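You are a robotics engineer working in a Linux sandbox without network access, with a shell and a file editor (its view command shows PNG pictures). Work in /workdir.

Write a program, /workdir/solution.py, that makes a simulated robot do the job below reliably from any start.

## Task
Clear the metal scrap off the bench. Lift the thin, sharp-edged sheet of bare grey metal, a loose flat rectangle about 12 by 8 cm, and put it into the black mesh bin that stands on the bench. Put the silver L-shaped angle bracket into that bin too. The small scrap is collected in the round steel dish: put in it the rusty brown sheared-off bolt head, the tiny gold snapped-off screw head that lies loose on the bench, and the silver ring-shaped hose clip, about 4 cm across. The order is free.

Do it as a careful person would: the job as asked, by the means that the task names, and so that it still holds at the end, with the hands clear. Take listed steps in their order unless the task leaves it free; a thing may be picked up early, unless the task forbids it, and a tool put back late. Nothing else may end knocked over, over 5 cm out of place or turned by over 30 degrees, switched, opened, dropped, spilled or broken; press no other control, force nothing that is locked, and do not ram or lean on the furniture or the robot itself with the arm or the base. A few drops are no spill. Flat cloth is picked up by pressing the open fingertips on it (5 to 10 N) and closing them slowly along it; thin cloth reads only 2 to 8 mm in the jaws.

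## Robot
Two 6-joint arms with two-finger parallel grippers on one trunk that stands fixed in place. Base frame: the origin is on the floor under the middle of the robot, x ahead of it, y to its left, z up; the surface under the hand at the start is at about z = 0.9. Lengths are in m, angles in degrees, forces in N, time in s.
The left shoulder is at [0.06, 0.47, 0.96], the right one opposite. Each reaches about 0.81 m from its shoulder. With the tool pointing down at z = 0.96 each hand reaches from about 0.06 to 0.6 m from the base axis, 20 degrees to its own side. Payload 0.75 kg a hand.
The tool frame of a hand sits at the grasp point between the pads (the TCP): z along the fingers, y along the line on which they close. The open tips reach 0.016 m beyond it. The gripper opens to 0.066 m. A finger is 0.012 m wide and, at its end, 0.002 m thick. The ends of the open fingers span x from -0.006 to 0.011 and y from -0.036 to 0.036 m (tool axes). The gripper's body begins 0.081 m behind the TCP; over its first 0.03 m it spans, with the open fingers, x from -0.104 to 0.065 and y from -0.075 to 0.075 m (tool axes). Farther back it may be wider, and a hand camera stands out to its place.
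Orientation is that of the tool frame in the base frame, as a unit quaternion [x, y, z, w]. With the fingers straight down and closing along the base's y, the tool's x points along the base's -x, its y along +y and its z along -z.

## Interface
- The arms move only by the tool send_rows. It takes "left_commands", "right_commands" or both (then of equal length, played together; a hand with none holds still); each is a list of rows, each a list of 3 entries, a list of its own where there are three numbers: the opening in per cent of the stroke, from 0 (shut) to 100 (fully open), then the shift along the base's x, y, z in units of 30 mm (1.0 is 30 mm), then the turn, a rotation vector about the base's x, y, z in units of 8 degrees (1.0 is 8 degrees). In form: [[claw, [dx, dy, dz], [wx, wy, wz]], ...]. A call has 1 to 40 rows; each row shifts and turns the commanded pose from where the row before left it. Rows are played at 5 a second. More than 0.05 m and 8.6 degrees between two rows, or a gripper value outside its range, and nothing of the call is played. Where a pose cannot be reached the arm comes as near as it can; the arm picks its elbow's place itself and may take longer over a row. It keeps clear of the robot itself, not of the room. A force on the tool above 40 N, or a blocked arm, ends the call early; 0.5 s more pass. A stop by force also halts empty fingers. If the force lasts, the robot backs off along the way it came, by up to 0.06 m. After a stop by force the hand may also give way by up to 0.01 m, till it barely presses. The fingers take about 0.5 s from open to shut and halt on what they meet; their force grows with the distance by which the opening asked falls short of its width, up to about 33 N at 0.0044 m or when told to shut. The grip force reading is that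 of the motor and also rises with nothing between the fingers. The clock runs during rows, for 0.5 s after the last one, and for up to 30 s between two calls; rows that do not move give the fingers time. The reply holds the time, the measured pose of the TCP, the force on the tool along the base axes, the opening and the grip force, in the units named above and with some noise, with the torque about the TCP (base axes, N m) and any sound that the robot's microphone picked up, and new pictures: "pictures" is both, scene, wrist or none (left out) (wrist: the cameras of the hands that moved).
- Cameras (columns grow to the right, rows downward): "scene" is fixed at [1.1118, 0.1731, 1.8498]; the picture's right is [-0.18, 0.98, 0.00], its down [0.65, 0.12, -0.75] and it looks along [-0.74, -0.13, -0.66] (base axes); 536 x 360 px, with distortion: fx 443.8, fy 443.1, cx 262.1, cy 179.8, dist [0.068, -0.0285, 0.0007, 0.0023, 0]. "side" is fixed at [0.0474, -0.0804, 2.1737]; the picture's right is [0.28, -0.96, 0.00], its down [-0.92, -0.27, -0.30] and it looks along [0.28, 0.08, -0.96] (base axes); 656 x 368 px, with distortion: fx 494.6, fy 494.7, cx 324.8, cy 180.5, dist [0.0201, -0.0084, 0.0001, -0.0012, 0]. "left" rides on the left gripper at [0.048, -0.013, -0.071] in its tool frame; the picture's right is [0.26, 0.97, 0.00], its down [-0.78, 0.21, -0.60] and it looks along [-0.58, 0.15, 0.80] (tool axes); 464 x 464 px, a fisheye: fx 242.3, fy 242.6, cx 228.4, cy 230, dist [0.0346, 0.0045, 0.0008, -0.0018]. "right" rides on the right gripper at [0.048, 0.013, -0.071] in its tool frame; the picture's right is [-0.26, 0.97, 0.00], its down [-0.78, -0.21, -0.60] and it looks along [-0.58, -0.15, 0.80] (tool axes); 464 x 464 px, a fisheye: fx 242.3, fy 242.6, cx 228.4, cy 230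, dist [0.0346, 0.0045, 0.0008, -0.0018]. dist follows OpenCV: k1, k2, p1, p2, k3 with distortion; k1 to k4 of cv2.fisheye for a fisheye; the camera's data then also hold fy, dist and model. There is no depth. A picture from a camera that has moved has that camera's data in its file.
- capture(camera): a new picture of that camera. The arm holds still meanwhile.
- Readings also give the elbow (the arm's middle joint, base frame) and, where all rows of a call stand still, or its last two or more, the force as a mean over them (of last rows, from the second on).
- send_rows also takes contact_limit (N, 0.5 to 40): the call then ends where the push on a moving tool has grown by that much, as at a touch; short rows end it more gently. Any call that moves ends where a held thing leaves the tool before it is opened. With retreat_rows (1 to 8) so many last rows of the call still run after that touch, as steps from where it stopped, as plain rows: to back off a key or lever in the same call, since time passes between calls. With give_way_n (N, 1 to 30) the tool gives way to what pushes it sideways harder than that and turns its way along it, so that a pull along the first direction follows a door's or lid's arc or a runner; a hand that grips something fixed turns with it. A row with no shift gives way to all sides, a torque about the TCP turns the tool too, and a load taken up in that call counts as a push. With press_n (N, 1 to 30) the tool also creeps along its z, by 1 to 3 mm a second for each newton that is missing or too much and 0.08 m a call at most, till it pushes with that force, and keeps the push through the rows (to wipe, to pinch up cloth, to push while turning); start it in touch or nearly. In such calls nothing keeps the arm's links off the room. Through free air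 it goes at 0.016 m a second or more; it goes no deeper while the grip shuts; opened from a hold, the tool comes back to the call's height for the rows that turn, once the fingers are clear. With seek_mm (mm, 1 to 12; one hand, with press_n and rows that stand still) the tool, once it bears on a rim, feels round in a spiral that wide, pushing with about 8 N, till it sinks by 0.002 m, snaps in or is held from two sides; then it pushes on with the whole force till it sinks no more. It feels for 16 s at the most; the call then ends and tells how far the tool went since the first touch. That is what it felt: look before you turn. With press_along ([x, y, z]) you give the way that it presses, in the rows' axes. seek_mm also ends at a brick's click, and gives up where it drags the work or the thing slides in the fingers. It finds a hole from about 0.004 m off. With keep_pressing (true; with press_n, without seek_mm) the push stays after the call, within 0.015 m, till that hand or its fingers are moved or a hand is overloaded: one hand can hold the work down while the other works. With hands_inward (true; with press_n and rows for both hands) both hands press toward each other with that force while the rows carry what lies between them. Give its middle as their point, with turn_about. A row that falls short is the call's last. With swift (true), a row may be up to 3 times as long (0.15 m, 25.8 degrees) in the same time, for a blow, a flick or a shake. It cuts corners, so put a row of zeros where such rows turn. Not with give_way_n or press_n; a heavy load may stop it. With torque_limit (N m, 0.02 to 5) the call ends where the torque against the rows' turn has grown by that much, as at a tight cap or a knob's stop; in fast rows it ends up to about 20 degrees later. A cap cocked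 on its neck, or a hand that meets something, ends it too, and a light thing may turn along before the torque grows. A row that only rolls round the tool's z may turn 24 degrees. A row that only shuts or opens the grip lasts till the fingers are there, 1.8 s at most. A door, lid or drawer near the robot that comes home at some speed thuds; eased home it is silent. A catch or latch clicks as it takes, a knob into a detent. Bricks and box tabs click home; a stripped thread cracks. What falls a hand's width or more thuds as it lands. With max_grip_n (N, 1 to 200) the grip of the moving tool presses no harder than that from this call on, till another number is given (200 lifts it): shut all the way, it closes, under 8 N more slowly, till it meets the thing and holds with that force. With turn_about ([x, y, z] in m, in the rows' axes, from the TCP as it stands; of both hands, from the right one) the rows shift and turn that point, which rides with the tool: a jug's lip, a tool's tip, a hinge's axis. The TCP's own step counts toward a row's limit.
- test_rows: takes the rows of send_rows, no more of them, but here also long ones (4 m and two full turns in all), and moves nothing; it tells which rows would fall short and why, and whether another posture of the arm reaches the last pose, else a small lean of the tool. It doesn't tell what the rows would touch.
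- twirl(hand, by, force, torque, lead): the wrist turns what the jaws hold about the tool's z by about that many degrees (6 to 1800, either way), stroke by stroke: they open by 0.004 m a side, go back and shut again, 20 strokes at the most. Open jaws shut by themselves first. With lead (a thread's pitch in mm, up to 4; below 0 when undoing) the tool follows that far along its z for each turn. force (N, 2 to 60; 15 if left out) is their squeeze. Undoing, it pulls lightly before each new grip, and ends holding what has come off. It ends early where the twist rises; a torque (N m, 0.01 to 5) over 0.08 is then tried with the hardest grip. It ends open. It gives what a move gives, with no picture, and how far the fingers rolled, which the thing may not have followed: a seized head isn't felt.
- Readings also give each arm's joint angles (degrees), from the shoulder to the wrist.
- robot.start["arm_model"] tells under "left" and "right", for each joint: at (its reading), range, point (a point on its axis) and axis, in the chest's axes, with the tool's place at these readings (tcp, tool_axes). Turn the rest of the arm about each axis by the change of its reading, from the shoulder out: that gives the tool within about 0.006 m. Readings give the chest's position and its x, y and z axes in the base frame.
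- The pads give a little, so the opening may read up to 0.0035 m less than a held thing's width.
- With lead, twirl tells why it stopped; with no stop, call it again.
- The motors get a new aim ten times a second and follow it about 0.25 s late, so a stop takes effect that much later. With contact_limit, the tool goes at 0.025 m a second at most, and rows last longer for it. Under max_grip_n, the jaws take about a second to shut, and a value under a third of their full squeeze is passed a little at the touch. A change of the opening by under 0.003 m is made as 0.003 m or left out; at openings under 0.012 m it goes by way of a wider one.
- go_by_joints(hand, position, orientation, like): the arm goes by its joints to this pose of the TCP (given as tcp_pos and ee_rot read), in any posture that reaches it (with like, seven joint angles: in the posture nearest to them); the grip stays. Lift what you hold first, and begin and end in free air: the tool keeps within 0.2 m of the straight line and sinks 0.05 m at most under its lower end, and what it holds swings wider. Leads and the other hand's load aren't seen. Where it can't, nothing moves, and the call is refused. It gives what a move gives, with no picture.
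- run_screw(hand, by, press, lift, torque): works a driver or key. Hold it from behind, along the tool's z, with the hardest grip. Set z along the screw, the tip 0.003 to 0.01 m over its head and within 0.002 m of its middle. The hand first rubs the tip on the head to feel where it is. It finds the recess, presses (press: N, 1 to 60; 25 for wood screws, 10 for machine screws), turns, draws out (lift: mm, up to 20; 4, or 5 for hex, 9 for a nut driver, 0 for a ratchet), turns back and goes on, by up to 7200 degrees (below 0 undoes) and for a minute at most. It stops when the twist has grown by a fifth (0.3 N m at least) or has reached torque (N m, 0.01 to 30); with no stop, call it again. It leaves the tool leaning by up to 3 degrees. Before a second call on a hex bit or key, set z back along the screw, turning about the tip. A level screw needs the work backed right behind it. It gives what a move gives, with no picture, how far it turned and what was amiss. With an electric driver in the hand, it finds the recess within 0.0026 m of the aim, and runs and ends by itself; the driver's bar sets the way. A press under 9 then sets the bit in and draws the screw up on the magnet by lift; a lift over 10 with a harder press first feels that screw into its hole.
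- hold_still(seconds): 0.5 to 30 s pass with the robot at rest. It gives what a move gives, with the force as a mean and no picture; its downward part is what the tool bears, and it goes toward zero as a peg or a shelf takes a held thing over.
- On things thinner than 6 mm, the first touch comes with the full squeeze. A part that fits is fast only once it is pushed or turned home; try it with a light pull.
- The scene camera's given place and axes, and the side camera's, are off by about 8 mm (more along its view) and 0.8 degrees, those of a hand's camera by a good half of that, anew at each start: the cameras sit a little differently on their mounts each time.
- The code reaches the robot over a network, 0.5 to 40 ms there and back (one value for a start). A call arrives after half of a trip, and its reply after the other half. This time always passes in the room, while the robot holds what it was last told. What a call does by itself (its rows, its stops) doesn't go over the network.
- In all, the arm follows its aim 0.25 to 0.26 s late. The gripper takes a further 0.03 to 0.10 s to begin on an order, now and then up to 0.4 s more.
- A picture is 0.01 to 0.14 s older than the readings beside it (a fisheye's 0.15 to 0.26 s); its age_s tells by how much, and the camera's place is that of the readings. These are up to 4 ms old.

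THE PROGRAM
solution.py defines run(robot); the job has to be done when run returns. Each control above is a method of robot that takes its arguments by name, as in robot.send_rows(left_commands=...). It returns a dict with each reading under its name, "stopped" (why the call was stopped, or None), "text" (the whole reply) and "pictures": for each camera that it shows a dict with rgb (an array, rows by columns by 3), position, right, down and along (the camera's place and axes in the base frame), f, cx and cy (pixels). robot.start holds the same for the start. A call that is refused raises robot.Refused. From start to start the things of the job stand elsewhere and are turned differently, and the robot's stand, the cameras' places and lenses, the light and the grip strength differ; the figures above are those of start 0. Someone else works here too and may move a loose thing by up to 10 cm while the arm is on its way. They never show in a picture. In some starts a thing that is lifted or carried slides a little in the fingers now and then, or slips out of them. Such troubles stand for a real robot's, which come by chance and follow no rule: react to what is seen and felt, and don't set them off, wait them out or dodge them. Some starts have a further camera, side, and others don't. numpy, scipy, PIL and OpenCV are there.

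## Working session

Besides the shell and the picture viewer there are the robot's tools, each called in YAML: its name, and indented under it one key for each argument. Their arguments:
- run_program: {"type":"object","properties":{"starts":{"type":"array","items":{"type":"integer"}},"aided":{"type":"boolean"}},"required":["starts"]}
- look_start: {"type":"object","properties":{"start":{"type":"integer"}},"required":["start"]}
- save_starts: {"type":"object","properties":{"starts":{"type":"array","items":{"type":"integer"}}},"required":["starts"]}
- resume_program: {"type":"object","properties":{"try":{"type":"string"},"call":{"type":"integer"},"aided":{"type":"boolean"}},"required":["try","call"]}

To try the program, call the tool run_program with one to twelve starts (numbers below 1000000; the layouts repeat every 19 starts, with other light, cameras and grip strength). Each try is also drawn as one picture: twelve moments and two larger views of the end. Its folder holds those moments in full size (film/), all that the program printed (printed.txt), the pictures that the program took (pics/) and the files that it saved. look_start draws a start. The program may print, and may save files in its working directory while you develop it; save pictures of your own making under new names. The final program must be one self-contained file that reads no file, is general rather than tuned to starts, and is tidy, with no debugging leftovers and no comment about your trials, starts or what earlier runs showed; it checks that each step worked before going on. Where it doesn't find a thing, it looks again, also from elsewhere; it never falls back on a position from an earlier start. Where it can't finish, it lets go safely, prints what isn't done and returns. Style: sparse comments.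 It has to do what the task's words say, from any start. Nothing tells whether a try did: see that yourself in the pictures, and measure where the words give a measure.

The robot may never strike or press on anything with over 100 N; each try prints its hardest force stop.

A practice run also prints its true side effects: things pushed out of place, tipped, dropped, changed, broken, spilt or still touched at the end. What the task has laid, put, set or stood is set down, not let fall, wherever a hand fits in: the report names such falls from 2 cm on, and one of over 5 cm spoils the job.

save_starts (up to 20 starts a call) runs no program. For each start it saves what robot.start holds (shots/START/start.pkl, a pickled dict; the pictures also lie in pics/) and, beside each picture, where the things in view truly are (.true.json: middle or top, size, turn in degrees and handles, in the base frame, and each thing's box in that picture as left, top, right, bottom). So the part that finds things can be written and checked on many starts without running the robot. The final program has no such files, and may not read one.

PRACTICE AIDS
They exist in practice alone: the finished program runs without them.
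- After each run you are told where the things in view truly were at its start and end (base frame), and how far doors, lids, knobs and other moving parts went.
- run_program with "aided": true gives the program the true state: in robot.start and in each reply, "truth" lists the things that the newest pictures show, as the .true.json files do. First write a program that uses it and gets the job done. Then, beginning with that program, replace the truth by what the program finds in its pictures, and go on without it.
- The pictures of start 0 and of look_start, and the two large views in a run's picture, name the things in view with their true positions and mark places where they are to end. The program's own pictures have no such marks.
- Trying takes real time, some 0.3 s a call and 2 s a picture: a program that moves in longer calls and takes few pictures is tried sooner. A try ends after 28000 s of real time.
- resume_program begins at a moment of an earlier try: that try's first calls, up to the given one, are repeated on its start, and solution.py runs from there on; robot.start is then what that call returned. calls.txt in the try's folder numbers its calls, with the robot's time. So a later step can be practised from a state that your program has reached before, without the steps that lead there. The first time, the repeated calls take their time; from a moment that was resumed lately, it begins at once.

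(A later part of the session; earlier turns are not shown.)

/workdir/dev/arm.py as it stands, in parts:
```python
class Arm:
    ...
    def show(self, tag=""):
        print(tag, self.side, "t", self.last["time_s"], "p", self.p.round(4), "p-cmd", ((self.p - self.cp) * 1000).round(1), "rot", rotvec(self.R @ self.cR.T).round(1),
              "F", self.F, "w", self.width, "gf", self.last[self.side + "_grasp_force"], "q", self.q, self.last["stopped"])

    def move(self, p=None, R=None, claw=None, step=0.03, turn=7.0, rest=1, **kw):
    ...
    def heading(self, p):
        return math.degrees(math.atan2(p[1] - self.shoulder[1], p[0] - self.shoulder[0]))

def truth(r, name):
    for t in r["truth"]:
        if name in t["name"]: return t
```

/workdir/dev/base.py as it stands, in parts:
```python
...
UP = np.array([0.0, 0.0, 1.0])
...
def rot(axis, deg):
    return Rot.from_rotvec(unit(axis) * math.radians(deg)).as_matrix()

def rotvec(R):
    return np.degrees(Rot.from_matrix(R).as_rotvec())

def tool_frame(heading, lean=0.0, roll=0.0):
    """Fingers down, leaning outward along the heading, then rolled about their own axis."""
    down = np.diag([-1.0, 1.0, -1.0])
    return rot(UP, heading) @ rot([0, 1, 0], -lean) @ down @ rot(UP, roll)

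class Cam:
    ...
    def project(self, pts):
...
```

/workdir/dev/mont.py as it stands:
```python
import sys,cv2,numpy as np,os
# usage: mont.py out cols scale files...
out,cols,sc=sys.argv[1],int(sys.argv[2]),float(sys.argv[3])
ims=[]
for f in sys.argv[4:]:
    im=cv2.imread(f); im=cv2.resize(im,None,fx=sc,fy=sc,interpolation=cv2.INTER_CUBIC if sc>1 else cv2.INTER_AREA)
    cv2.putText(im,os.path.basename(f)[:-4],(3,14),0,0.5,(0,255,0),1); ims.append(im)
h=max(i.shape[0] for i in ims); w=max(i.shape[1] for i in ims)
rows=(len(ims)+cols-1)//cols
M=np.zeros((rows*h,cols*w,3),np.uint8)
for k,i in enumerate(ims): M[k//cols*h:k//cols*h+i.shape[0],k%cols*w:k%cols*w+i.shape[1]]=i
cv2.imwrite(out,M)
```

run_program:
  starts: [0]
  aided: true

```text
start 0: the program ran to its end; ended at 20 s after 10 calls; force stops 0; side effects: none; picture: runs/003_start0/film.png
truly, at the start (base frame, m): box cover plate middle [0.38, -0.42, 0.901], turned -90.0 degrees; waste paper basket middle [0.517, -0.136, 1.045], turned 179.0 degrees; angle bracket middle [0.465, -0.41, 0.925], turned -13.0 degrees; sheared bolt head middle [0.343, 0.09, 0.905], turned -147.0 degrees; steel parts dish middle [0.484, 0.115, 0.921], turned 11.0 degrees; snapped screw head middle [0.26, -0.064, 0.904], turned 51.0 degrees; hose clip middle [0.283, 0.036, 0.906], turned 137.0 degrees
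truly, at the end (base frame, m): box cover plate middle [0.38, -0.42, 0.901], turned -90.0 degrees; waste paper basket middle [0.517, -0.136, 1.045], turned 179.0 degrees; angle bracket middle [0.512, -0.148, 0.929], turned 41.0 degrees; sheared bolt head middle [0.343, 0.09, 0.905], turned -147.0 degrees; steel parts dish middle [0.484, 0.115, 0.921], turned 11.0 degrees; hose clip middle [0.283, 0.036, 0.906], turned 137.0 degrees
truly, parts that move: clear bit cover turns from 0 (shut) to 200 (open) degrees: 200 at the start, 200 to 200 on the way, 200 at the end; purple case lid turns from 0 (shut) to 191 (open) degrees: 190.6 at the start, 190.6 to 190.6 on the way, 190.6 at the end
above right t 2.4 p [ 0.4366 -0.4053  0.9986] p-cmd [-6.  -0.5 -1.4] rot [-0.2  0.5  0.4] F [-15.4  -3.4  -4.6] w 0.0659 gf 0.0 q [9.7, 5.7, 0.0, 94.7, -0.1, 80.1, 22.4] None
at right t 4.1 p [ 0.4429 -0.4035  0.9431] p-cmd [0.3 1.3 3.1] rot [ 0.  -0.6  0.3] F [ 3.5 -0.4  7.2] w 0.0659 gf 0.0 q [9.9, 8.9, 0.0, 101.4, -0.1, 69.2, 22.6] None
grip right t 5.7 p [ 0.4432 -0.4039  0.9422] p-cmd [0.6 0.9 2.2] rot [-0.1 -0.6  0.1] F [ 9.3  1.8 13.2] w 0.0338 gf 33.0 q [9.9, 9.0, 0.0, 101.5, -0.1, 69.0, 22.8] None
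lift right t 7.6 p [ 0.3942 -0.4041  1.0867] p-cmd [  1.6   0.7 -13.3] rot [-0.5  1.8  0.3] F [ -0.6  -1.3 -10.2] w 0.0338 gf 32.5 q [11.2, -2.1, 0.0, 87.5, -0.1, 96.6, 24.0] None
lift right t 9.9 p [ 0.4498 -0.403   1.2629] p-cmd [  7.2   1.8 -17.1] rot [-0.3  2.1 -0. ] F [ 0.5  1.4 -9.6] w 0.0338 gf 32.6 q [9.8, -11.9, 0.0, 73.3, -0.1, 75.8, 0.1] None
over right t 12.6 p [ 0.5019 -0.1489  1.2754] p-cmd [ 1.  -1.1 -4.6] rot [-0.3  0.7  0.1] F [-18.2 -13.5 -19.7] w 0.0338 gf 32.7 q [35.9, 13.2, 0.0, 46.0, 0.4, 66.5, -0.2] None
in right t 13.9 p [ 0.5174 -0.136   1.1945] p-cmd [ 0.4  0.  -5.5] rot [-0.3  0.2 -0. ] F [-22.1 -16.4 -20.5] w 0.0338 gf 32.5 q [36.1, 22.8, 0.0, 40.5, 0.0, 77.1, -0.2] None
drop right t 16.5 p [ 0.5177 -0.1365  1.1944] p-cmd [ 0.7 -0.5 -5.6] rot [-0.5  0.1  0. ] F [5.3 3.3 5.4] w 0.0657 gf 0.0 q [36.2, 22.8, 0.0, 40.5, -0.2, 77.1, -0.2] None
s: [0.2, -19.2, 0.0, 90.8, -0.1, 109.0, 0.1]
left_elbow: [0.0168, 0.4701, 1.2628]
right_tcp_pos: [0.5177, -0.1365, 1.1944]
right_ee_rot: [-0.293, 0.894, 0.103, 0.323]
right_ft_force: [5.3, 3.3, 5.4]
right_mean force: [5.51, 3.56, 5.99]
right_wrist_torque: [-0.05, 0.25, 0.07]
right_grip_width: 0.0657
right_grasp_force: 0.0
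right_joint angles: [36.2, 22.8, 0.0, 40.5, -0.2, 77.1, -0.2]
right_elbow: [0.198, -0.369, 1.214]
right joints allow a turn about the tool's z of: [170.0, -170.0]
chest position: [0.0001, 0.0, 0.9599]
chest axes: [[1.0, 0.0, 0.0], [0.0, 1.0, 0.0], [0.0, 0.0, 1.0]]
heard: thud
over right t 17.9 p [ 0.5104 -0.139   1.2622] p-cmd [  9.5   8.8 -17.8] rot [-1.1  1.5 -0. ] F [22.6 14.7 21.1] w 0.0657 gf 0.0 q [36.4, 15.9, 0.0, 44.2, -0.2, 66.9, 0.2] None
lift right t 20.4 p [ 0.4501 -0.4018  1.2721] p-cmd [ 7.5  3.  -7.9] rot [-0.3  0.8 -0.1] F [14.2  4.3 14.4] w 0.0657 gf 0.0 q [10.1, -11.9, 0.0, 72.0, -0.5, 75.7, 0.4] None
```

```bash
cd /workdir; cat > dev/e2.py <<'E'

def run(robot):
    np.set_printoptions(suppress=True, linewidth=200)
    a = Arm(robot, "left")
    T = {n: np.array(truth(robot.start, n)["centre"]) for n in ("bolt", "hose", "snapped", "dish")}
    p = T["snapped"]
    a.move([0.28, 0.1, 1.1], tool_frame(-55), pictures="wrist"); a.show("up")
    a.move([p[0], p[1], 0.97], tool_frame(a.heading(p), 15), pictures="wrist"); a.show("screw")
    a.move([p[0], p[1], 0.94], pictures="wrist"); a.show("screw")
    p = T["hose"]
    a.move([p[0], p[1], 0.95], tool_frame(a.heading(p)), pictures="wrist"); a.show("hose")
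    p = T["bolt"]
    a.move([p[0], p[1], 0.95], tool_frame(a.heading(p)), claw=50, pictures="wrist"); a.show("bolt")
    for ax in range(3):
        for d in (2, 2, 2, 2, -2, -2, -2, -2):
            a.move(a.cp + np.eye(3)[ax] * d / 1000); a.show("step%d %+d" % (ax, d))
    a.move([p[0], p[1], 0.93], pictures="wrist"); a.show("down")
    for i in range(10):
        a.move(a.cp - [0, 0, 0.003]); a.show("down")
    a.move(pictures="wrist")
    a.move(a.cp + [0, 0, 0.008]); a.show("ease")
    a.move(claw=0, rest=3, pictures="wrist"); a.show("grip")
    a.move([p[0], p[1], 1.02], pictures="wrist"); a.show("lift")
    d = T["dish"]
    a.move([d[0], d[1], 1.0], tool_frame(a.heading(d), 10), pictures="wrist"); a.show("dish")
    r = a.move(claw=60, rest=3, pictures="wrist"); a.show("open")
    a.move([0.3, 0.3, 1.1]); a.show("away")
E
cat dev/base.py dev/arm.py dev/e2.py > solution.py
```

```text
(no output)
```

run_program:
  starts: [0]
  aided: true

```text
start 0: the program ran to its end; ended at 53 s after 47 calls; force stops 0; side effects: sheared bolt was dropped, not set down; sheared bolt head was let fall 6 cm into its place; picture: runs/004_start0/film.png
truly, at the start (base frame, m): box cover plate middle [0.38, -0.42, 0.901], turned -90.0 degrees; waste paper basket middle [0.517, -0.136, 1.045], turned 179.0 degrees; angle bracket middle [0.465, -0.41, 0.925], turned -13.0 degrees; sheared bolt head middle [0.343, 0.09, 0.905], turned -147.0 degrees; steel parts dish middle [0.484, 0.115, 0.921], turned 11.0 degrees; snapped screw head middle [0.26, -0.064, 0.904], turned 51.0 degrees; hose clip middle [0.283, 0.036, 0.906], turned 137.0 degrees
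truly, at the end (base frame, m): box cover plate middle [0.38, -0.42, 0.901], turned -90.0 degrees; waste paper basket middle [0.517, -0.136, 1.045], turned 179.0 degrees; angle bracket middle [0.465, -0.41, 0.925], turned -13.0 degrees; sheared bolt head middle [0.488, 0.113, 0.919], turned -158.0 degrees; steel parts dish middle [0.484, 0.115, 0.921], turned 11.0 degrees; snapped screw head middle [0.26, -0.064, 0.904], turned 51.0 degrees; hose clip middle [0.282, 0.038, 0.906], turned 140.0 degrees; yellow rag middle [0.68, 0.46, 0.903], its own corners [[0.535, 0.565, 0.902], [0.57, 0.328, 0.904], [0.823, 0.357, 0.901], [0.791, 0.601, 0.903]], 95% lying open
truly, parts that move: purple case lid turns from 0 (shut) to 191 (open) degrees: 190.6 at the start, 190.6 to 190.6 on the way, 190.6 at the end
 p-cmd [-0.7  1.2  0.4] rot [-0.2 -0.2 -0.1] F [ 2.5 -3.4  6.3] w 0.033 gf 0.0 q [53.3, 25.5, 0.0, 80.2, 0.0, 74.1, -0.1] None
down left t 35.9 p [0.3422 0.0911 0.9212] p-cmd [-0.8  1.1  0.2] rot [-0.2 -0.2 -0.1] F [ 3.4 -2.6  5.9] w 0.033 gf 0.0 q [53.3, 25.6, 0.0, 80.5, 0.0, 73.6, -0.1] None
down left t 36.9 p [0.3422 0.0911 0.9187] p-cmd [-0.8  1.1  0.7] rot [-0.2 -0.2 -0.1] F [ 3.  -3.   6.1] w 0.033 gf 0.1 q [53.3, 25.8, 0.0, 80.8, 0.0, 73.2, -0.1] None
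down left t 37.8 p [0.3424 0.091  0.9164] p-cmd [-0.6  1.   1.4] rot [-0.2 -0.2 -0.1] F [ 7.3 -9.2 12.2] w 0.0328 gf 0.1 q [53.3, 26.0, 0.0, 81.0, 0.0, 72.8, -0.1] None
down left t 38.7 p [0.3424 0.091  0.9163] p-cmd [-0.6  1.   4.3] rot [-0.4 -0.3 -0.1] F [ 7.1 -8.6 16.3] w 0.0328 gf 0.0 q [53.3, 25.8, 0.0, 81.2, 0.0, 72.5, -0.1] None
down left t 39.7 p [0.3424 0.091  0.9163] p-cmd [-0.6  1.   7.3] rot [-0.6 -0.4 -0.1] F [ 6.3 -6.3 18.9] w 0.0328 gf 0.0 q [53.3, 25.7, 0.0, 81.5, 0.0, 72.2, -0.1] None
down left t 40.6 p [0.3424 0.0911 0.9163] p-cmd [-0.6  1.1 10.3] rot [-0.8 -0.5 -0.1] F [ 4.5 -5.5 21.2] w 0.0328 gf 0.0 q [53.3, 25.5, 0.0, 81.7, 0.0, 71.8, -0.1] None
down left t 41.5 p [0.3424 0.0911 0.9163] p-cmd [-0.6  1.1 13.3] rot [-1.  -0.7 -0.2] F [ 4.3 -4.6 25.3] w 0.0328 gf 0.1 q [53.3, 25.4, 0.0, 82.0, 0.0, 71.5, -0.2] None
down left t 42.5 p [0.3425 0.0911 0.9162] p-cmd [-0.5  1.1 16.2] rot [-1.1 -0.9 -0.3] F [ 3.4 -3.5 27.3] w 0.0328 gf 0.2 q [53.3, 25.3, 0.0, 82.2, 0.0, 71.2, -0.4] None
ease left t 44.3 p [0.3423 0.0912 0.9164] p-cmd [-0.7  1.2  8.4] rot [-1.  -0.8 -0.3] F [-8.   9.9  9.9] w 0.033 gf 0.0 q [53.3, 25.2, 0.0, 82.2, 0.0, 71.3, -0.4] None
grip left t 45.9 p [0.3374 0.0871 0.916 ] p-cmd [-5.6 -2.9  8. ] rot [-1.5 -0.2 -0.2] F [-5.7  4.  11.2] w 0.0118 gf 32.9 q [53.8, 25.3, 0.0, 82.2, 0.7, 71.3, 0.0] None
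lift left t 47.4 p [0.3403 0.0897 0.998 ] p-cmd [ -2.7  -0.3 -22. ] rot [ 1.7  1.6 -0.3] F [-1.9  1.2 -8.4] w 0.0118 gf 33.2 q [53.5, 25.0, 0.0, 66.8, 0.2, 90.6, -0.1] None
dish left t 49.2 p [0.4807 0.1169 0.9934] p-cmd [-3.3  1.9 -6.6] rot [ 0.5  0.7 -0.3] F [-19.4  15.4  -5.8] w 0.0118 gf 33.2 q [40.0, 34.1, 0.0, 52.9, 0.1, 83.8, -0.3] None
open left t 50.7 p [0.4813 0.1169 0.9939] p-cmd [-2.7  1.9 -6.1] rot [ 0.4  0.5 -0.1] F [-18.4  14.9  -6.3] w 0.0397 gf 0.1 q [40.0, 34.2, 0.0, 52.8, 0.0, 83.8, -0.1] None
away left t 53.5 p [0.3043 0.298  1.0956] p-cmd [ 4.3 -2.  -4.4] rot [0.5 0.4 0.2] F [10.  -9.8  6. ] w 0.0397 gf 0.1 q [34.7, -17.3, 0.0, 101.8, 0.7, 86.1, -5.1] None
```

```bash
cd /workdir; cut -c1-135 runs/004_start0/printed.txt | head -32 | sed 's/left t//; s/ w 0.*//'; P=runs/004_start0/pics; ls $P | grep png | tr '\n' ' '; python3 dev/mont.py pics/a.png 3 1 $(ls $P/*left.png | sed -n '2,10p')
```

```text
up  3.4 p [0.2797 0.1025 1.0962] p-cmd [-0.3  2.5 -3.8] rot [0.4 0.2 0.5] F [ -9.7  16.9 -11.2]
screw  5.7 p [ 0.259  -0.0585  0.9623] p-cmd [-1.   5.5 -7.7] rot [0.7 0.3 0.2] F [-2.5  9.3 -0.6]
screw  6.9 p [ 0.2595 -0.0616  0.9362] p-cmd [-0.5  2.4 -3.8] rot [-0.1 -0.   0.1] F [ 2.6 -5.   6.3]
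hose  8.4 p [0.2792 0.0361 0.9321] p-cmd [ -3.8   0.1 -17.9] rot [ 1.4  0.6 -0.1] F [  9.2 -19.9  -1.4]
bolt  9.7 p [0.3412 0.0911 0.9324] p-cmd [ -1.8   1.1 -17.6] rot [ 1.6  1.2 -0.1] F [ 12.7 -18.1   1.1]
step0 +2  10.7 p [0.3422 0.0921 0.9324] p-cmd [ -2.8   2.1 -17.6] rot [ 1.6  1.2 -0.1] F [  9.  -13.3  -1.9]
step0 +2  11.6 p [0.3435 0.0929 0.9327] p-cmd [ -3.5   2.9 -17.3] rot [ 1.5  1.2 -0.1] F [ 0.6 -2.4 -5.1]
step0 +2  12.6 p [0.3445 0.0934 0.9334] p-cmd [ -4.5   3.4 -16.6] rot [ 1.5  1.2 -0.1] F [-5.3  4.5 -6.3]
step0 +2  13.5 p [0.3468 0.0933 0.9362] p-cmd [ -4.2   3.3 -13.8] rot [ 1.3  1.  -0.1] F [-3.4  3.7 -4.6]
step0 -2  14.4 p [0.3468 0.0932 0.9363] p-cmd [ -2.2   3.2 -13.7] rot [ 1.3  1.  -0.1] F [ 6.9 -7.1  0.7]
step0 -2  15.4 p [0.346  0.092  0.9362] p-cmd [ -1.    2.  -13.8] rot [ 1.2  0.9 -0.1] F [ 11.5 -13.2   1.4]
step0 -2  16.3 p [0.3442 0.0922 0.9352] p-cmd [ -0.8   2.2 -14.8] rot [ 1.4  1.  -0.1] F [ 12.7 -14.9   2.8]
step0 -2  17.2 p [0.3422 0.0922 0.9329] p-cmd [ -0.8   2.2 -17.1] rot [ 1.6  1.1 -0.1] F [ 13.3 -17.2   0.6]
step1 +2  18.2 p [0.341  0.0937 0.9313] p-cmd [ -2.    1.7 -18.7] rot [ 1.6  1.2 -0.1] F [ 13.5 -18.5   1.6]
step1 +2  19.1 p [0.3402 0.0948 0.9314] p-cmd [ -2.8   0.8 -18.6] rot [ 1.6  1.2 -0.1] F [ 12.1 -17.8   1.1]
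step1 +2  20.0 p [0.3411 0.097  0.9319] p-cmd [ -1.9   1.  -18.1] rot [ 1.5  1.2 -0.1] F [ 12.7 -17.9   1.2]
step1 +2  21.0 p [0.3411 0.0989 0.9326] p-cmd [ -1.9   0.9 -17.4] rot [ 1.5  1.2 -0.1] F [ 11.9 -18.1   0.5]
step1 -2  21.9 p [0.3411 0.0989 0.9327] p-cmd [ -1.9   2.9 -17.3] rot [ 1.5  1.2 -0.1] F [ 2.7 -3.3 -4.8]
step1 -2  22.8 p [0.3408 0.0985 0.933 ] p-cmd [ -2.2   4.5 -17. ] rot [ 1.5  1.2 -0.1] F [-2.5  3.5 -6.1]
step1 -2  23.8 p [0.3407 0.0963 0.9353] p-cmd [ -2.3   4.3 -14.7] rot [ 1.2  0.9 -0.1] F [-5.1  7.2 -7.5]
step1 -2  24.7 p [0.3411 0.0943 0.9382] p-cmd [ -1.9   4.3 -11.8] rot [ 1.   0.7 -0.1] F [-6.9 10.  -6.8]
step2 +2  25.6 p [0.3406 0.0946 0.9391] p-cmd [ -2.4   4.6 -12.9] rot [ 1.1  0.9 -0.1] F [-6.1  8.6 -5.8]
step2 +2  26.6 p [0.3409 0.094  0.9414] p-cmd [ -2.1   4.  -12.6] rot [ 1.1  0.9 -0.1] F [-6.4  8.6 -6.3]
step2 +2  27.5 p [0.3405 0.0941 0.9424] p-cmd [ -2.5   4.1 -13.6] rot [ 1.2  0.9 -0.1] F [-4.7  7.7 -6.7]
step2 +2  28.4 p [0.3409 0.0938 0.9443] p-cmd [ -2.1   3.8 -13.7] rot [ 1.2  0.9 -0.1] F [-5.7  8.  -6.2]
step2 -2  29.4 p [0.341  0.0937 0.9446] p-cmd [ -2.    3.7 -11.4] rot [ 1.2  0.8 -0.1] F [-2.7  5.8 -3.2]
step2 -2  30.3 p [0.3415 0.0927 0.9448] p-cmd [-1.5  2.7 -9.2] rot [ 0.9  0.7 -0.1] F [ 3.5 -3.3  1.2]
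step2 -2  31.2 p [0.3419 0.0921 0.9447] p-cmd [-1.1  2.1 -7.3] rot [ 0.7  0.6 -0.1] F [ 4.5 -6.1  2.5]
step2 -2  32.2 p [0.3422 0.0913 0.9438] p-cmd [-0.8  1.3 -6.2] rot [ 0.5  0.4 -0.1] F [ 6.9 -7.2  4. ]
down  33.1 p [0.3421 0.0914 0.9302] p-cmd [-0.9  1.4  0.2] rot [-0.2 -0.2 -0.1] F [ 2.6 -3.1  6.1]
down  34.1 p [0.3423 0.0912 0.9269] p-cmd [-0.7  1.2 -0.1] rot [-0.2 -0.2 -0.1] F [ 2.7 -2.8  6. ]
down  35.0 p [0.3423 0.0912 0.9244] p-cmd [-0.7  1.2  0.4] rot [-0.2 -0.2 -0.1] F [ 2.5 -3.4  6.3]
000_left.png 000_right.png 000_scene.png 000_side.png 001_left.png 002_left.png 004_left.png 005_left.png 006_left.png 035_left.png 048_left.png 050_left.png 052_left.png 053_left.png 054_left.png 
```

View /workdir/pics/a.png

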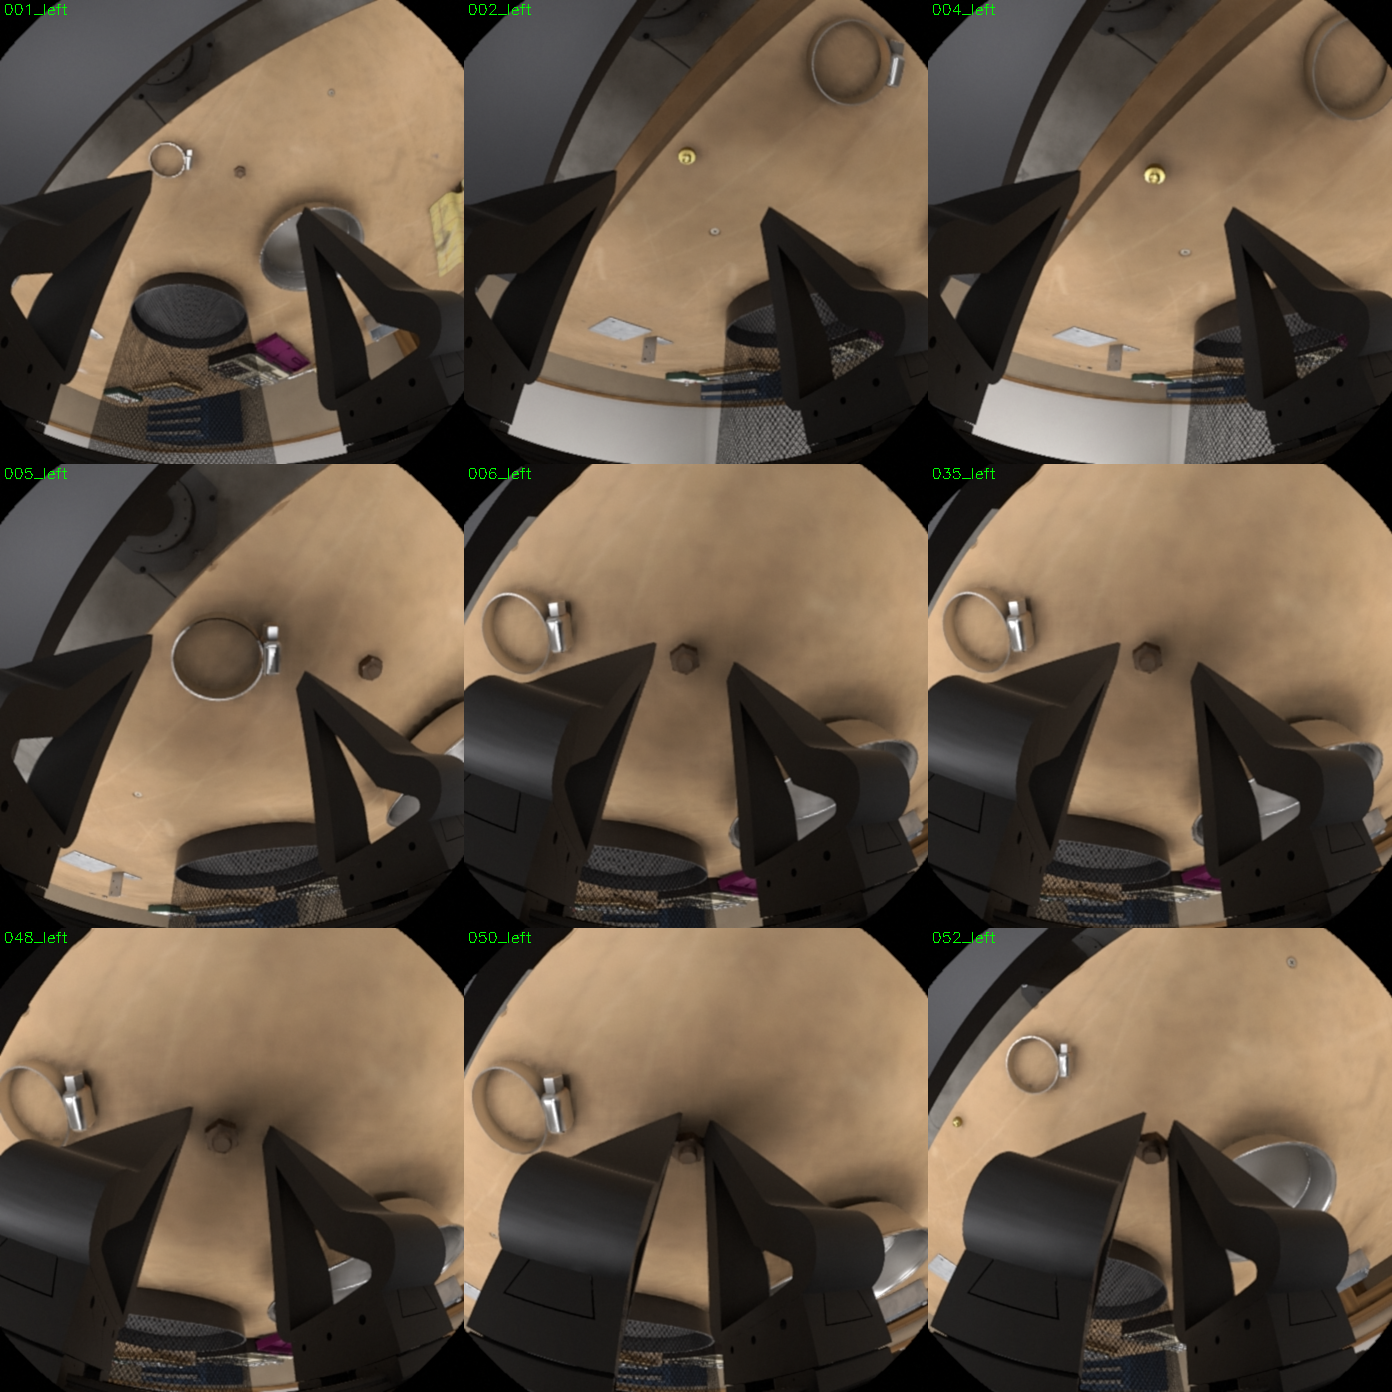

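```bash
cd /workdir; cat > dev/t2.py <<'E'
import sys,pickle,json; sys.path.insert(0,'/workdir/dev')
from base import *
from scipy.optimize import least_squares
np.set_printoptions(suppress=True,linewidth=200)
def corners(t):
    s=np.array(t['size'])/2
    c=np.array([[i,j,k] for i in(-1,1) for j in(-1,1) for k in(-1,1)])*s
    return c@rot(UP,t['yaw']).T+t['centre']
for s in range(19):
  d=pickle.load(open(f'/workdir/shots/{s}/start.pkl','rb'))
  out=[]
  for c in ('left','right','scene','side'):
    cam=Cam(d['pictures'][c]); T=json.load(open(f'/workdir/shots/{s}/pics/000_{c}.true.json'))['things']
    T=[t for t in T if 'box' in t and t['size'][0]<0.13]
    if len(T)<2: continue
    R0=cam.R.copy()
    def res(x):
        cam.R=Rot.from_rotvec(x).as_matrix()@R0
        r=[]
        for t in T:
            uv=cam.project(corners(t)); b=np.array(t['box'],float)
            r+=list((uv.min(0)+uv.max(0))/2-(b[:2]+b[2:])/2)
        return np.array(r)
    o=least_squares(res,np.zeros(3),loss='soft_l1')
    out.append('%s n=%d %s e%.1f'%(c,len(T),np.degrees(o.x).round(1),np.abs(o.fun).max()))
  print(s,' | '.join(out))
E
python3 dev/t2.py
```

```text
0 left n=2 [-0.1  7.   9.3] e2.6 | right n=4 [-0.3 -0.4  2.2] e8.1 | scene n=4 [ 0.5 -0.1  0.2] e3.3 | side n=4 [ 0.4 -0.   0.7] e3.8
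1 left n=3 [ 1.1  0.5 -0.4] e7.5 | scene n=3 [ 0.  -0.7  0.6] e1.0 | side n=3 [ 0.2  0.6 -0.5] e2.5
2 left n=3 [-0.4 -1.8  0.8] e0.8 | right n=3 [ 0.2 -1.1  2.6] e4.0 | scene n=4 [-0.2  0.2 -0.5] e0.2 | side n=4 [-0.3  0.1  0.1] e0.8
3 left n=4 [-1.6 -0.4  1.5] e14.1 | right n=3 [-2.  -2.1 -3.5] e2.0 | scene n=4 [ 0.1 -0.4  0.4] e0.5 | side n=6 [ 0.1  0.1 -0.1] e1.2
4 left n=3 [-0.1 -1.3  1.5] e1.4 | right n=2 [-6.5 -3.1  1.8] e0.1 | scene n=3 [-0.5  0.3 -0.6] e0.2 | side n=4 [ 0.1 -0.3  0.4] e0.5
5 left n=3 [-3.1 -0.3  0.1] e1.7 | right n=4 [ 1.9 -2.8  2.5] e4.4 | scene n=3 [-0.5  0.5  1. ] e0.9 | side n=3 [0.1 0.3 0.6] e0.7
6 left n=2 [-3.2 -0.3  1.9] e0.5 | right n=5 [ 7.5 -0.4  5.1] e6.5 | scene n=3 [-0.3  0.4 -0.8] e0.5 | side n=4 [-0.5  0.1 -0.7] e2.0
7 left n=3 [ 3.4 -1.7  1.7] e0.7 | right n=4 [ 3.1 -0.7 -1.1] e11.6 | scene n=3 [ 0.7 -0.2  0.5] e0.5 | side n=6 [-0.1  0.1 -0.1] e0.9
8 left n=2 [-1.7 -0.9 -1.7] e0.4 | right n=4 [-3.3 -0.5  2.3] e9.4 | scene n=4 [0.1 0.2 0.6] e4.5 | side n=3 [ 0.1 -0.   0.2] e1.8
9 left n=2 [1.4 0.2 0.8] e0.7 | right n=3 [-1.7  1.9  0.5] e5.6 | scene n=3 [-1.   0.1  1.6] e2.1 | side n=3 [-0.2  0.1 -0.2] e0.6
10 left n=4 [ 1.4 -1.8 -3.7] e12.7 | right n=3 [ 1.3 -0.6 -3.9] e0.3 | scene n=4 [-1.2 -0.   1.7] e2.6 | side n=6 [0.  0.1 0.1] e2.0
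11 left n=3 [ 2.6 -1.4 -0.6] e0.6 | right n=3 [ 2.2  1.7 -0.1] e2.3 | scene n=3 [ 0.1 -0.1 -0.7] e0.2 | side n=5 [ 0.  -0.  -0.7] e1.2
12 left n=3 [-1.7  1.3  2.2] e0.5 | right n=3 [ 0.2  1.1 -4.3] e5.2 | scene n=3 [-0.4  0.9 -0.1] e2.1 | side n=3 [-0.7 -0.  -0.3] e1.6
13 left n=2 [ 4.2 -0.3 -0.4] e0.3 | right n=3 [-1.5  0.2 -0.3] e3.9 | scene n=3 [ 0.7  0.2 -0.4] e2.5 | side n=3 [-0.3 -0.2 -0.3] e0.9
14 left n=3 [-0.3 -1.5  1.5] e1.9 | right n=3 [-1.   0.1  1. ] e5.5 | scene n=4 [-0.8  0.2  0.3] e0.6 | side n=4 [-0.1 -0.3  0.1] e0.6
15 left n=2 [ 1.2 -1.9 -3.4] e0.0 | right n=5 [ 0.7 -0.7  1.3] e3.2 | scene n=3 [-0.7  0.2  0.1] e0.5 | side n=4 [-0.2  0.1 -0.5] e0.5
16 left n=3 [-2.2  1.4 -1.9] e0.3 | right n=4 [ 0.3 -0.2 -2.5] e2.7 | scene n=3 [ 0.1 -0.6 -0. ] e2.4 | side n=3 [-0.1 -0.7  0.1] e0.4
17 left n=3 [ 2.2 -1.3  0.6] e2.0 | right n=2 [ 0.5  4.5 -2.6] e27.0 | scene n=4 [-0.7  0.3  0.2] e0.9 | side n=4 [-0.4 -0.6 -0.1] e0.7
18 left n=4 [-1.1 -0.1  0.2] e12.1 | right n=3 [-0.5  0.1  0.2] e1.7 | scene n=3 [-0.1  0.8  0.4] e1.0 | side n=4 [-0.5  0.1 -0.1] e1.7
```

```bash
cd /workdir; cat > dev/e3.py <<'E'

def side_frame(heading, pitch, flip):
    z = rot(UP, heading) @ rot([0, 1, 0], pitch) @ [1, 0, 0]
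    x = rot(UP, heading) @ [0, flip, 0]
    return np.array([x, np.cross(z, x), z]).T

def test(a, p, R):
    d, w = np.array(p) - a.cp, rotvec(R @ a.cR.T)
    r = a.robot.test_rows(**{a.side + "_commands": [[50, (d / 0.03).tolist(), (w / 8).tolist()]]})
    return r

def run(robot):
    np.set_printoptions(suppress=True, linewidth=200)
    a = Arm(robot, "right")
    p = np.array(truth(robot.start, "plate")["centre"])
    a.move([p[0] + 0.01, p[1], 1.0], tool_frame(0), claw=0, pictures="wrist"); a.show("above")
    a.move([p[0] + 0.01, p[1], 0.93]); a.show("above")
    for i in range(7):
        a.move(a.cp - [0, 0, 0.003]); a.show("down")
    goal = np.array([0.275, -0.25, a.cp[2]])
    s = a.cp.copy()
    for k in range(1, 5):
        r = a.move(s + (goal - s) * k / 4, step=0.008, pictures="wrist"); a.show("drag")
        print(truth(r, "plate"))
    r = a.move(a.cp + [0, 0, 0.06], step=0.01, claw=0); a.show("up")
    r = a.move(a.cp + [0, 0, 0.03], claw=100, pictures="both"); a.show("up")
    print(truth(r, "plate"))
    r = test(a, [0.235, -0.25, 0.9], side_frame(0, 20, 1)); print(r)
    for flip in (1, -1):
        for h in (0, 30):
            for pitch in (5, 10, 15, 20):
                r = test(a, [0.235, -0.25, 0.9], side_frame(h, pitch, flip)); print(flip, h, pitch, r["text"][:250])
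E
cat dev/base.py dev/arm.py dev/e3.py > solution.py
```

```text
(no output)
```

run_program:
  starts: [0]
  aided: true

```text
start 0: the program ran to its end; ended at 22 s after 32 calls; force stops 0; side effects: none; picture: runs/005_start0/film.png
truly, at the start (base frame, m): box cover plate middle [0.38, -0.42, 0.901], turned -90.0 degrees; waste paper basket middle [0.517, -0.136, 1.045], turned 179.0 degrees; angle bracket middle [0.465, -0.41, 0.925], turned -13.0 degrees; sheared bolt head middle [0.343, 0.09, 0.905], turned -147.0 degrees; steel parts dish middle [0.484, 0.115, 0.921], turned 11.0 degrees; snapped screw head middle [0.26, -0.064, 0.904], turned 51.0 degrees; hose clip middle [0.283, 0.036, 0.906], turned 137.0 degrees
truly, at the end (base frame, m): box cover plate middle [0.269, -0.253, 0.901], turned -90.0 degrees; waste paper basket middle [0.517, -0.136, 1.045], turned 179.0 degrees; angle bracket middle [0.462, -0.486, 0.925], turned -8.0 degrees; sheared bolt head middle [0.343, 0.09, 0.905], turned -147.0 degrees; steel parts dish middle [0.484, 0.115, 0.921], turned 11.0 degrees; snapped screw head middle [0.26, -0.064, 0.904], turned 51.0 degrees; hose clip middle [0.283, 0.036, 0.906], turned 137.0 degrees
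truly, parts that move: clear bit cover turns from 0 (shut) to 200 (open) degrees: 200 at the start, 200 to 200 on the way, 200 at the end
'size': [0.05, 0.035, 0.05], 'yaw': -8.0, 'tilt': 0, 'foot_top_z': [0.9, 0.95]}, {'name': 'sheared bolt head', 'centre': [0.343, 0.09, 0.905], 'size': [0.015, 0.013, 0.009], 'yaw': -147.0, 'tilt': 0, 'foot_top_z': [0.9, 0.909]}, {'name': 'steel parts dish', 'centre': [0.484, 0.115, 0.921], 'size': [0.15, 0.146, 0.042], 'yaw': 11.0, 'tilt': 0, 'foot_top_z': [0.9, 0.942]}, {'name': 'snapped screw head', 'centre': [0.26, -0.064, 0.904], 'size': [0.01, 0.01, 0.008], 'yaw': 51.0, 'tilt': 0, 'foot_top_z': [0.9, 0.908]}, {'name': 'hose clip', 'centre': [0.283, 0.036, 0.906], 'size': [0.042, 0.049, 0.012], 'yaw': 137.0, 'tilt': 0, 'foot_top_z': [0.9, 0.912]}], 'pictures': {}}
1 0 5 right hand would fall short: row 1 (row 1: joint 6 at its end (1 is at the shoulder); short by 0.047 m and 50.0 degrees; no clear posture reaches the last pose from here; it does with the tool turned by [0.0, 15.0, 0.0] degrees about the base axes)
1 0 10 right hand would fall short: row 1 (row 1: joint 6 at its end (1 is at the shoulder); short by 0.045 m and 47.0 degrees; another posture of the arm reaches the last pose)
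1 0 15 right hand would fall short: row 1 (row 1: joint 6 at its end (1 is at the shoulder); short by 0.042 m and 43.0 degrees; another posture of the arm reaches the last pose)
1 0 20 right hand would fall short: row 1 (row 1: joint 6 at its end (1 is at the shoulder); short by 0.04 m and 40.0 degrees; another posture of the arm reaches the last pose)
1 30 5 right hand would fall short: row 1 (row 1: joint 6 at its end (1 is at the shoulder); short by 0.043 m and 40.0 degrees; no clear posture reaches the last pose from here; it does with the tool turned by [-7.0, 13.0, 0.0] degrees about the base axes)
1 30 10 right hand would fall short: row 1 (row 1: joint 6 at its end (1 is at the shoulder); short by 0.04 m and 35.0 degrees; another posture of the arm reaches the last pose)
1 30 15 right hand would fall short: row 1 (row 1: joint 6 at its end (1 is at the shoulder); short by 0.036 m and 31.0 degrees; another posture of the arm reaches the last pose)
1 30 20 right hand would fall short: row 1 (row 1: joint 6 at its end (1 is at the shoulder); short by 0.032 m and 26.0 degrees; another posture of the arm reaches the last pose)
-1 0 5 every row is in reach
-1 0 10 every row is in reach
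-1 0 15 every row is in reach
-1 0 20 every row is in reach
-1 30 5 every row is in reach
-1 30 10 every row is in reach
-1 30 15 every row is in reach
-1 30 20 every row is in reach
```

```bash
cd /workdir; cut -c1-135 runs/005_start0/printed.txt | head -22 | sed 's/right t//; s/ w 0.*//'; P=runs/005_start0/pics; python3 dev/mont.py pics/a.png 3 1 $(ls $P/*right.png | sed -n '2,10p')
```

```text
above  2.2 p [ 0.3883 -0.4203  1.0053] p-cmd [-1.7 -0.3  5.3] rot [ 0.  -0.5 -0.1] F [ 2.5 -0.6  7.2]
above  3.5 p [ 0.3885 -0.4188  0.9344] p-cmd [-1.5  1.2  4.4] rot [ 0.  -0.5 -0.1] F [ 1.5 -0.1  7.3]
down  4.5 p [ 0.3884 -0.4186  0.931 ] p-cmd [-1.6  1.4  4. ] rot [ 0.  -0.5 -0.1] F [2.8 0.1 7.9]
down  5.4 p [ 0.3885 -0.4186  0.9281] p-cmd [-1.5  1.4  4.1] rot [ 0.  -0.5 -0.1] F [2.7 0.5 7. ]
down  6.3 p [ 0.3886 -0.4188  0.9251] p-cmd [-1.4  1.2  4.1] rot [ 0.  -0.5 -0.1] F [2.5 0.7 7.5]
down  7.3 p [ 0.3884 -0.4187  0.9218] p-cmd [-1.6  1.3  3.8] rot [ 0.  -0.5 -0.1] F [2.9 0.4 7. ]
down  8.2 p [ 0.3886 -0.4186  0.9194] p-cmd [-1.4  1.4  4.4] rot [ 0.  -0.5 -0.1] F [0.8 0.  6.1]
down  9.1 p [ 0.3888 -0.4187  0.9191] p-cmd [-1.2  1.3  7.1] rot [ 0.  -0.6 -0.1] F [ 2.4  0.2 16.1]
down  10.1 p [ 0.3893 -0.4187  0.9189] p-cmd [-0.7  1.3  9.9] rot [ 0.1 -0.8 -0.1] F [ 2.1 -0.1 23.8]
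drag  12.2 p [ 0.3684 -0.3824  0.9192] p-cmd [ 7.1 -4.9 10.2] rot [-0.2 -2.4 -0.1] F [16.6 -3.1 21. ]
{'name': 'box cover plate', 'centre': [0.36, -0.383, 0.901], 'size': [0.12, 0.08, 0.003], 'yaw': -90.0, 'tilt': 0, 'foot_top_z': [0.9, 
drag  14.4 p [ 0.3404 -0.3387  0.9195] p-cmd [ 7.9 -3.7 10.5] rot [ 0.  -2.5 -0.1] F [16.3 -1.6 20.3]
{'name': 'box cover plate', 'centre': [0.332, -0.339, 0.901], 'size': [0.12, 0.08, 0.003], 'yaw': -90.0, 'tilt': 0, 'foot_top_z': [0.9,
drag  16.5 p [ 0.3133 -0.2948  0.9192] p-cmd [ 9.6 -2.3 10.2] rot [ 0.3 -2.5 -0.2] F [11.5 -3.1 19.4]
{'name': 'box cover plate', 'centre': [0.305, -0.295, 0.901], 'size': [0.12, 0.08, 0.003], 'yaw': -90.0, 'tilt': 0, 'foot_top_z': [0.9,
drag  18.7 p [ 0.2803 -0.2532  0.9195] p-cmd [ 5.3 -3.2 10.5] rot [ 0.6 -2.4  0. ] F [ -4.5 -16.8  16.1]
{'name': 'box cover plate', 'centre': [0.271, -0.253, 0.901], 'size': [0.12, 0.08, 0.003], 'yaw': -90.0, 'tilt': 0, 'foot_top_z': [0.9,
up  20.8 p [ 0.272  -0.2517  0.9594] p-cmd [-3.  -1.7 -9.6] rot [-1.8  0.7  0.2] F [  1.8  -0.5 -10.5]
up  21.9 p [ 0.2733 -0.2503  0.9891] p-cmd [-1.7 -0.3 -9.9] rot [-1.8  0.7  0.2] F [  1.3  -0.3 -10.3]
{'name': 'box cover plate', 'centre': [0.269, -0.253, 0.901], 'size': [0.12, 0.08, 0.003], 'yaw': -90.0, 'tilt': 0, 'foot_top_z': [0.9,
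{'stopped': None, 'text': 'right hand would fall short: row 1 (row 1: joint 6 at its end (1 is at the shoulder); short by 0.04 m and 40
1 0 5 right hand would fall short: row 1 (row 1: joint 6 at its end (1 is at the shoulder); short by 0.047 m and 50.0 degrees; no clear
```

View /workdir/pics/a.png

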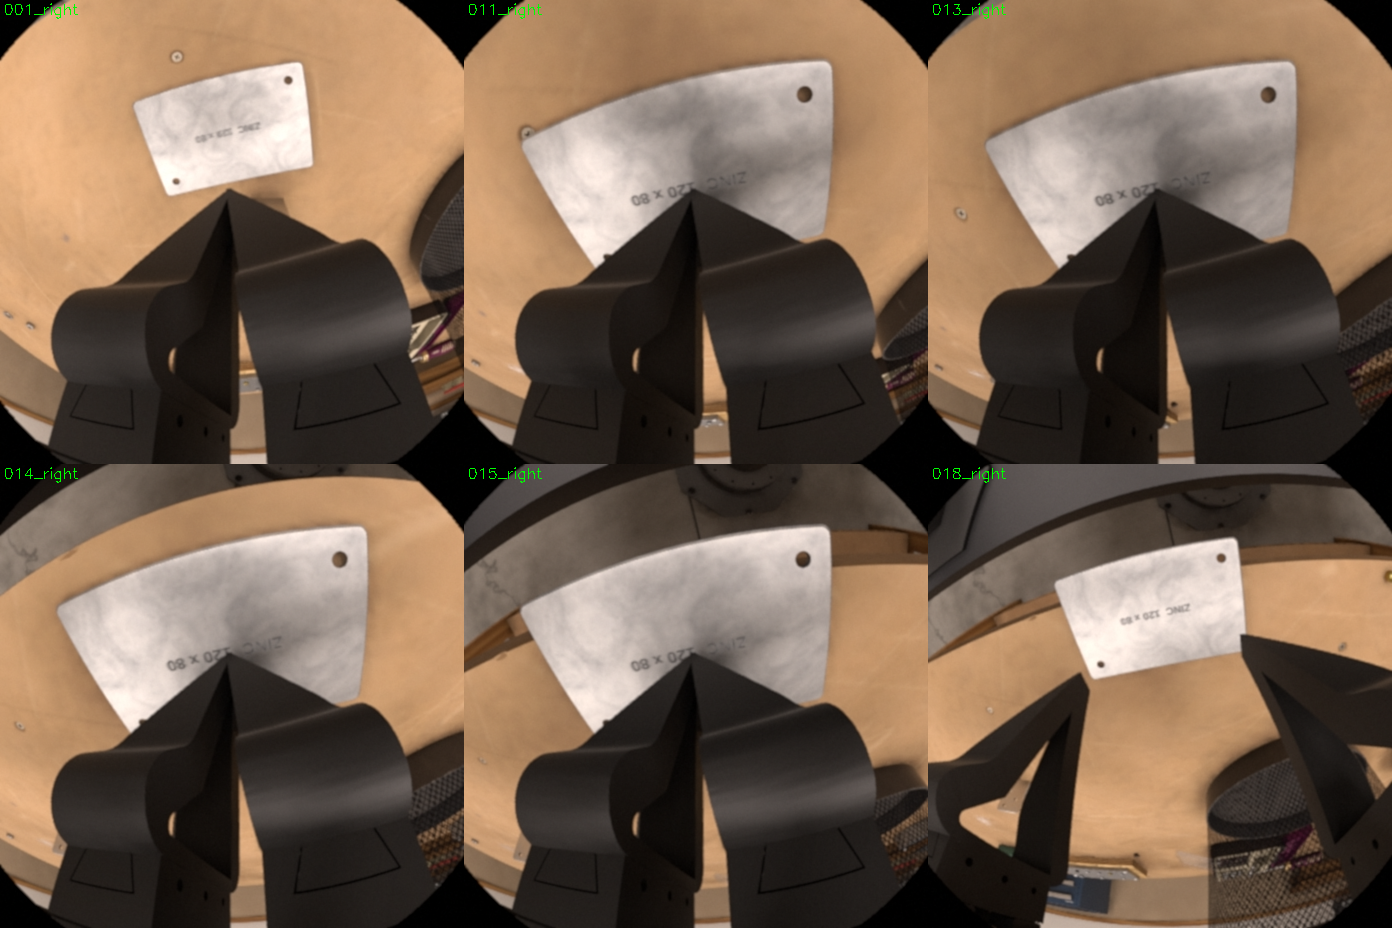

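```bash
cd /workdir; cat > dev/e4.py <<'E'

def side_frame(heading, pitch, flip):
    z = rot(UP, heading) @ rot([0, 1, 0], pitch) @ [1, 0, 0]
    x = rot(UP, heading) @ [0, flip, 0]
    return np.array([x, np.cross(z, x), z]).T

def settle(a, p, n=2):
    a.move(p)
    for i in range(n):
        a.move(a.cp + np.array(p) - a.p)

def run(robot):
    np.set_printoptions(suppress=True, linewidth=200)
    a = Arm(robot, "right")
    p = np.array(truth(robot.start, "plate")["centre"]); b = np.array(truth(robot.start, "basket")["centre"])
    a.move([p[0] + 0.015, p[1], 1.0], tool_frame(0), claw=0); a.show("above")
    a.move([p[0] + 0.015, p[1], 0.93]); a.show("above")
    a.move([p[0] + 0.015, p[1], 0.91], step=0.005); a.show("down")
    off = a.p - p
    a.move([0.30, -0.25, a.cp[2]], step=0.008); a.show("drag")
    a.move(a.cp + [0.263 + off[0] - a.p[0], 0, 0], step=0.005); a.show("drag")
    r = a.move(a.cp + [0.004, 0, 0.06], step=0.01, claw=0); a.show("up")
    r = a.move(a.cp + [0, 0, 0.03], claw=100, pictures="wrist"); a.show("up")
    p = np.array(truth(r, "plate")["centre"]); print(p)
    R = side_frame(0, 12, -1)
    a.move([0.19, p[1], 1.0], R, pictures="both"); a.show("side")
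    a.move([0.19, p[1], 0.95], R, pictures="wrist"); a.show("side")
    settle(a, [0.19, p[1], 0.917]); a.move(pictures="both"); a.show("side")
    settle(a, [0.226, p[1], 0.917]); a.move(pictures="both"); a.show("in")
    r = a.move(claw=0, rest=3, pictures="both"); a.show("grip"); print(truth(r, "plate"))
    r = a.move(a.cp + [0, 0, 0.06], step=0.01, pictures="wrist"); a.show("lift"); print(truth(r, "plate"))
    r = a.move([0.3, -0.33, 1.1], tool_frame(a.heading(b), 45), pictures="both"); a.show("lift"); print(truth(r, "plate"))
    h = a.heading(b); u = rot(UP, h) @ [1, 0, 0]
    r = a.move([0.33, -0.28, 1.3], tool_frame(h, 60), pictures="both"); a.show("lift"); print(truth(r, "plate"))
    r = a.move([b[0] - 0.06 * u[0], b[1] - 0.06 * u[1], 1.3], tool_frame(h, 55), pictures="both"); a.show("over")
    r = a.move([b[0] - 0.03 * u[0], b[1] - 0.03 * u[1], 1.17], tool_frame(h, 25), pictures="both"); a.show("in"); print(truth(r, "plate"))
    r = a.move(claw=60, rest=4, pictures="both"); a.show("drop"); print(truth(r, "plate"))
    r = a.move([b[0] - 0.06 * u[0], b[1] - 0.06 * u[1], 1.3], tool_frame(h, 55)); a.show("over")
    r = a.move([0.33, -0.28, 1.3], tool_frame(h, 60)); a.show("away")
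E
cat dev/base.py dev/arm.py dev/e4.py > solution.py
```

```text
(no output)
```

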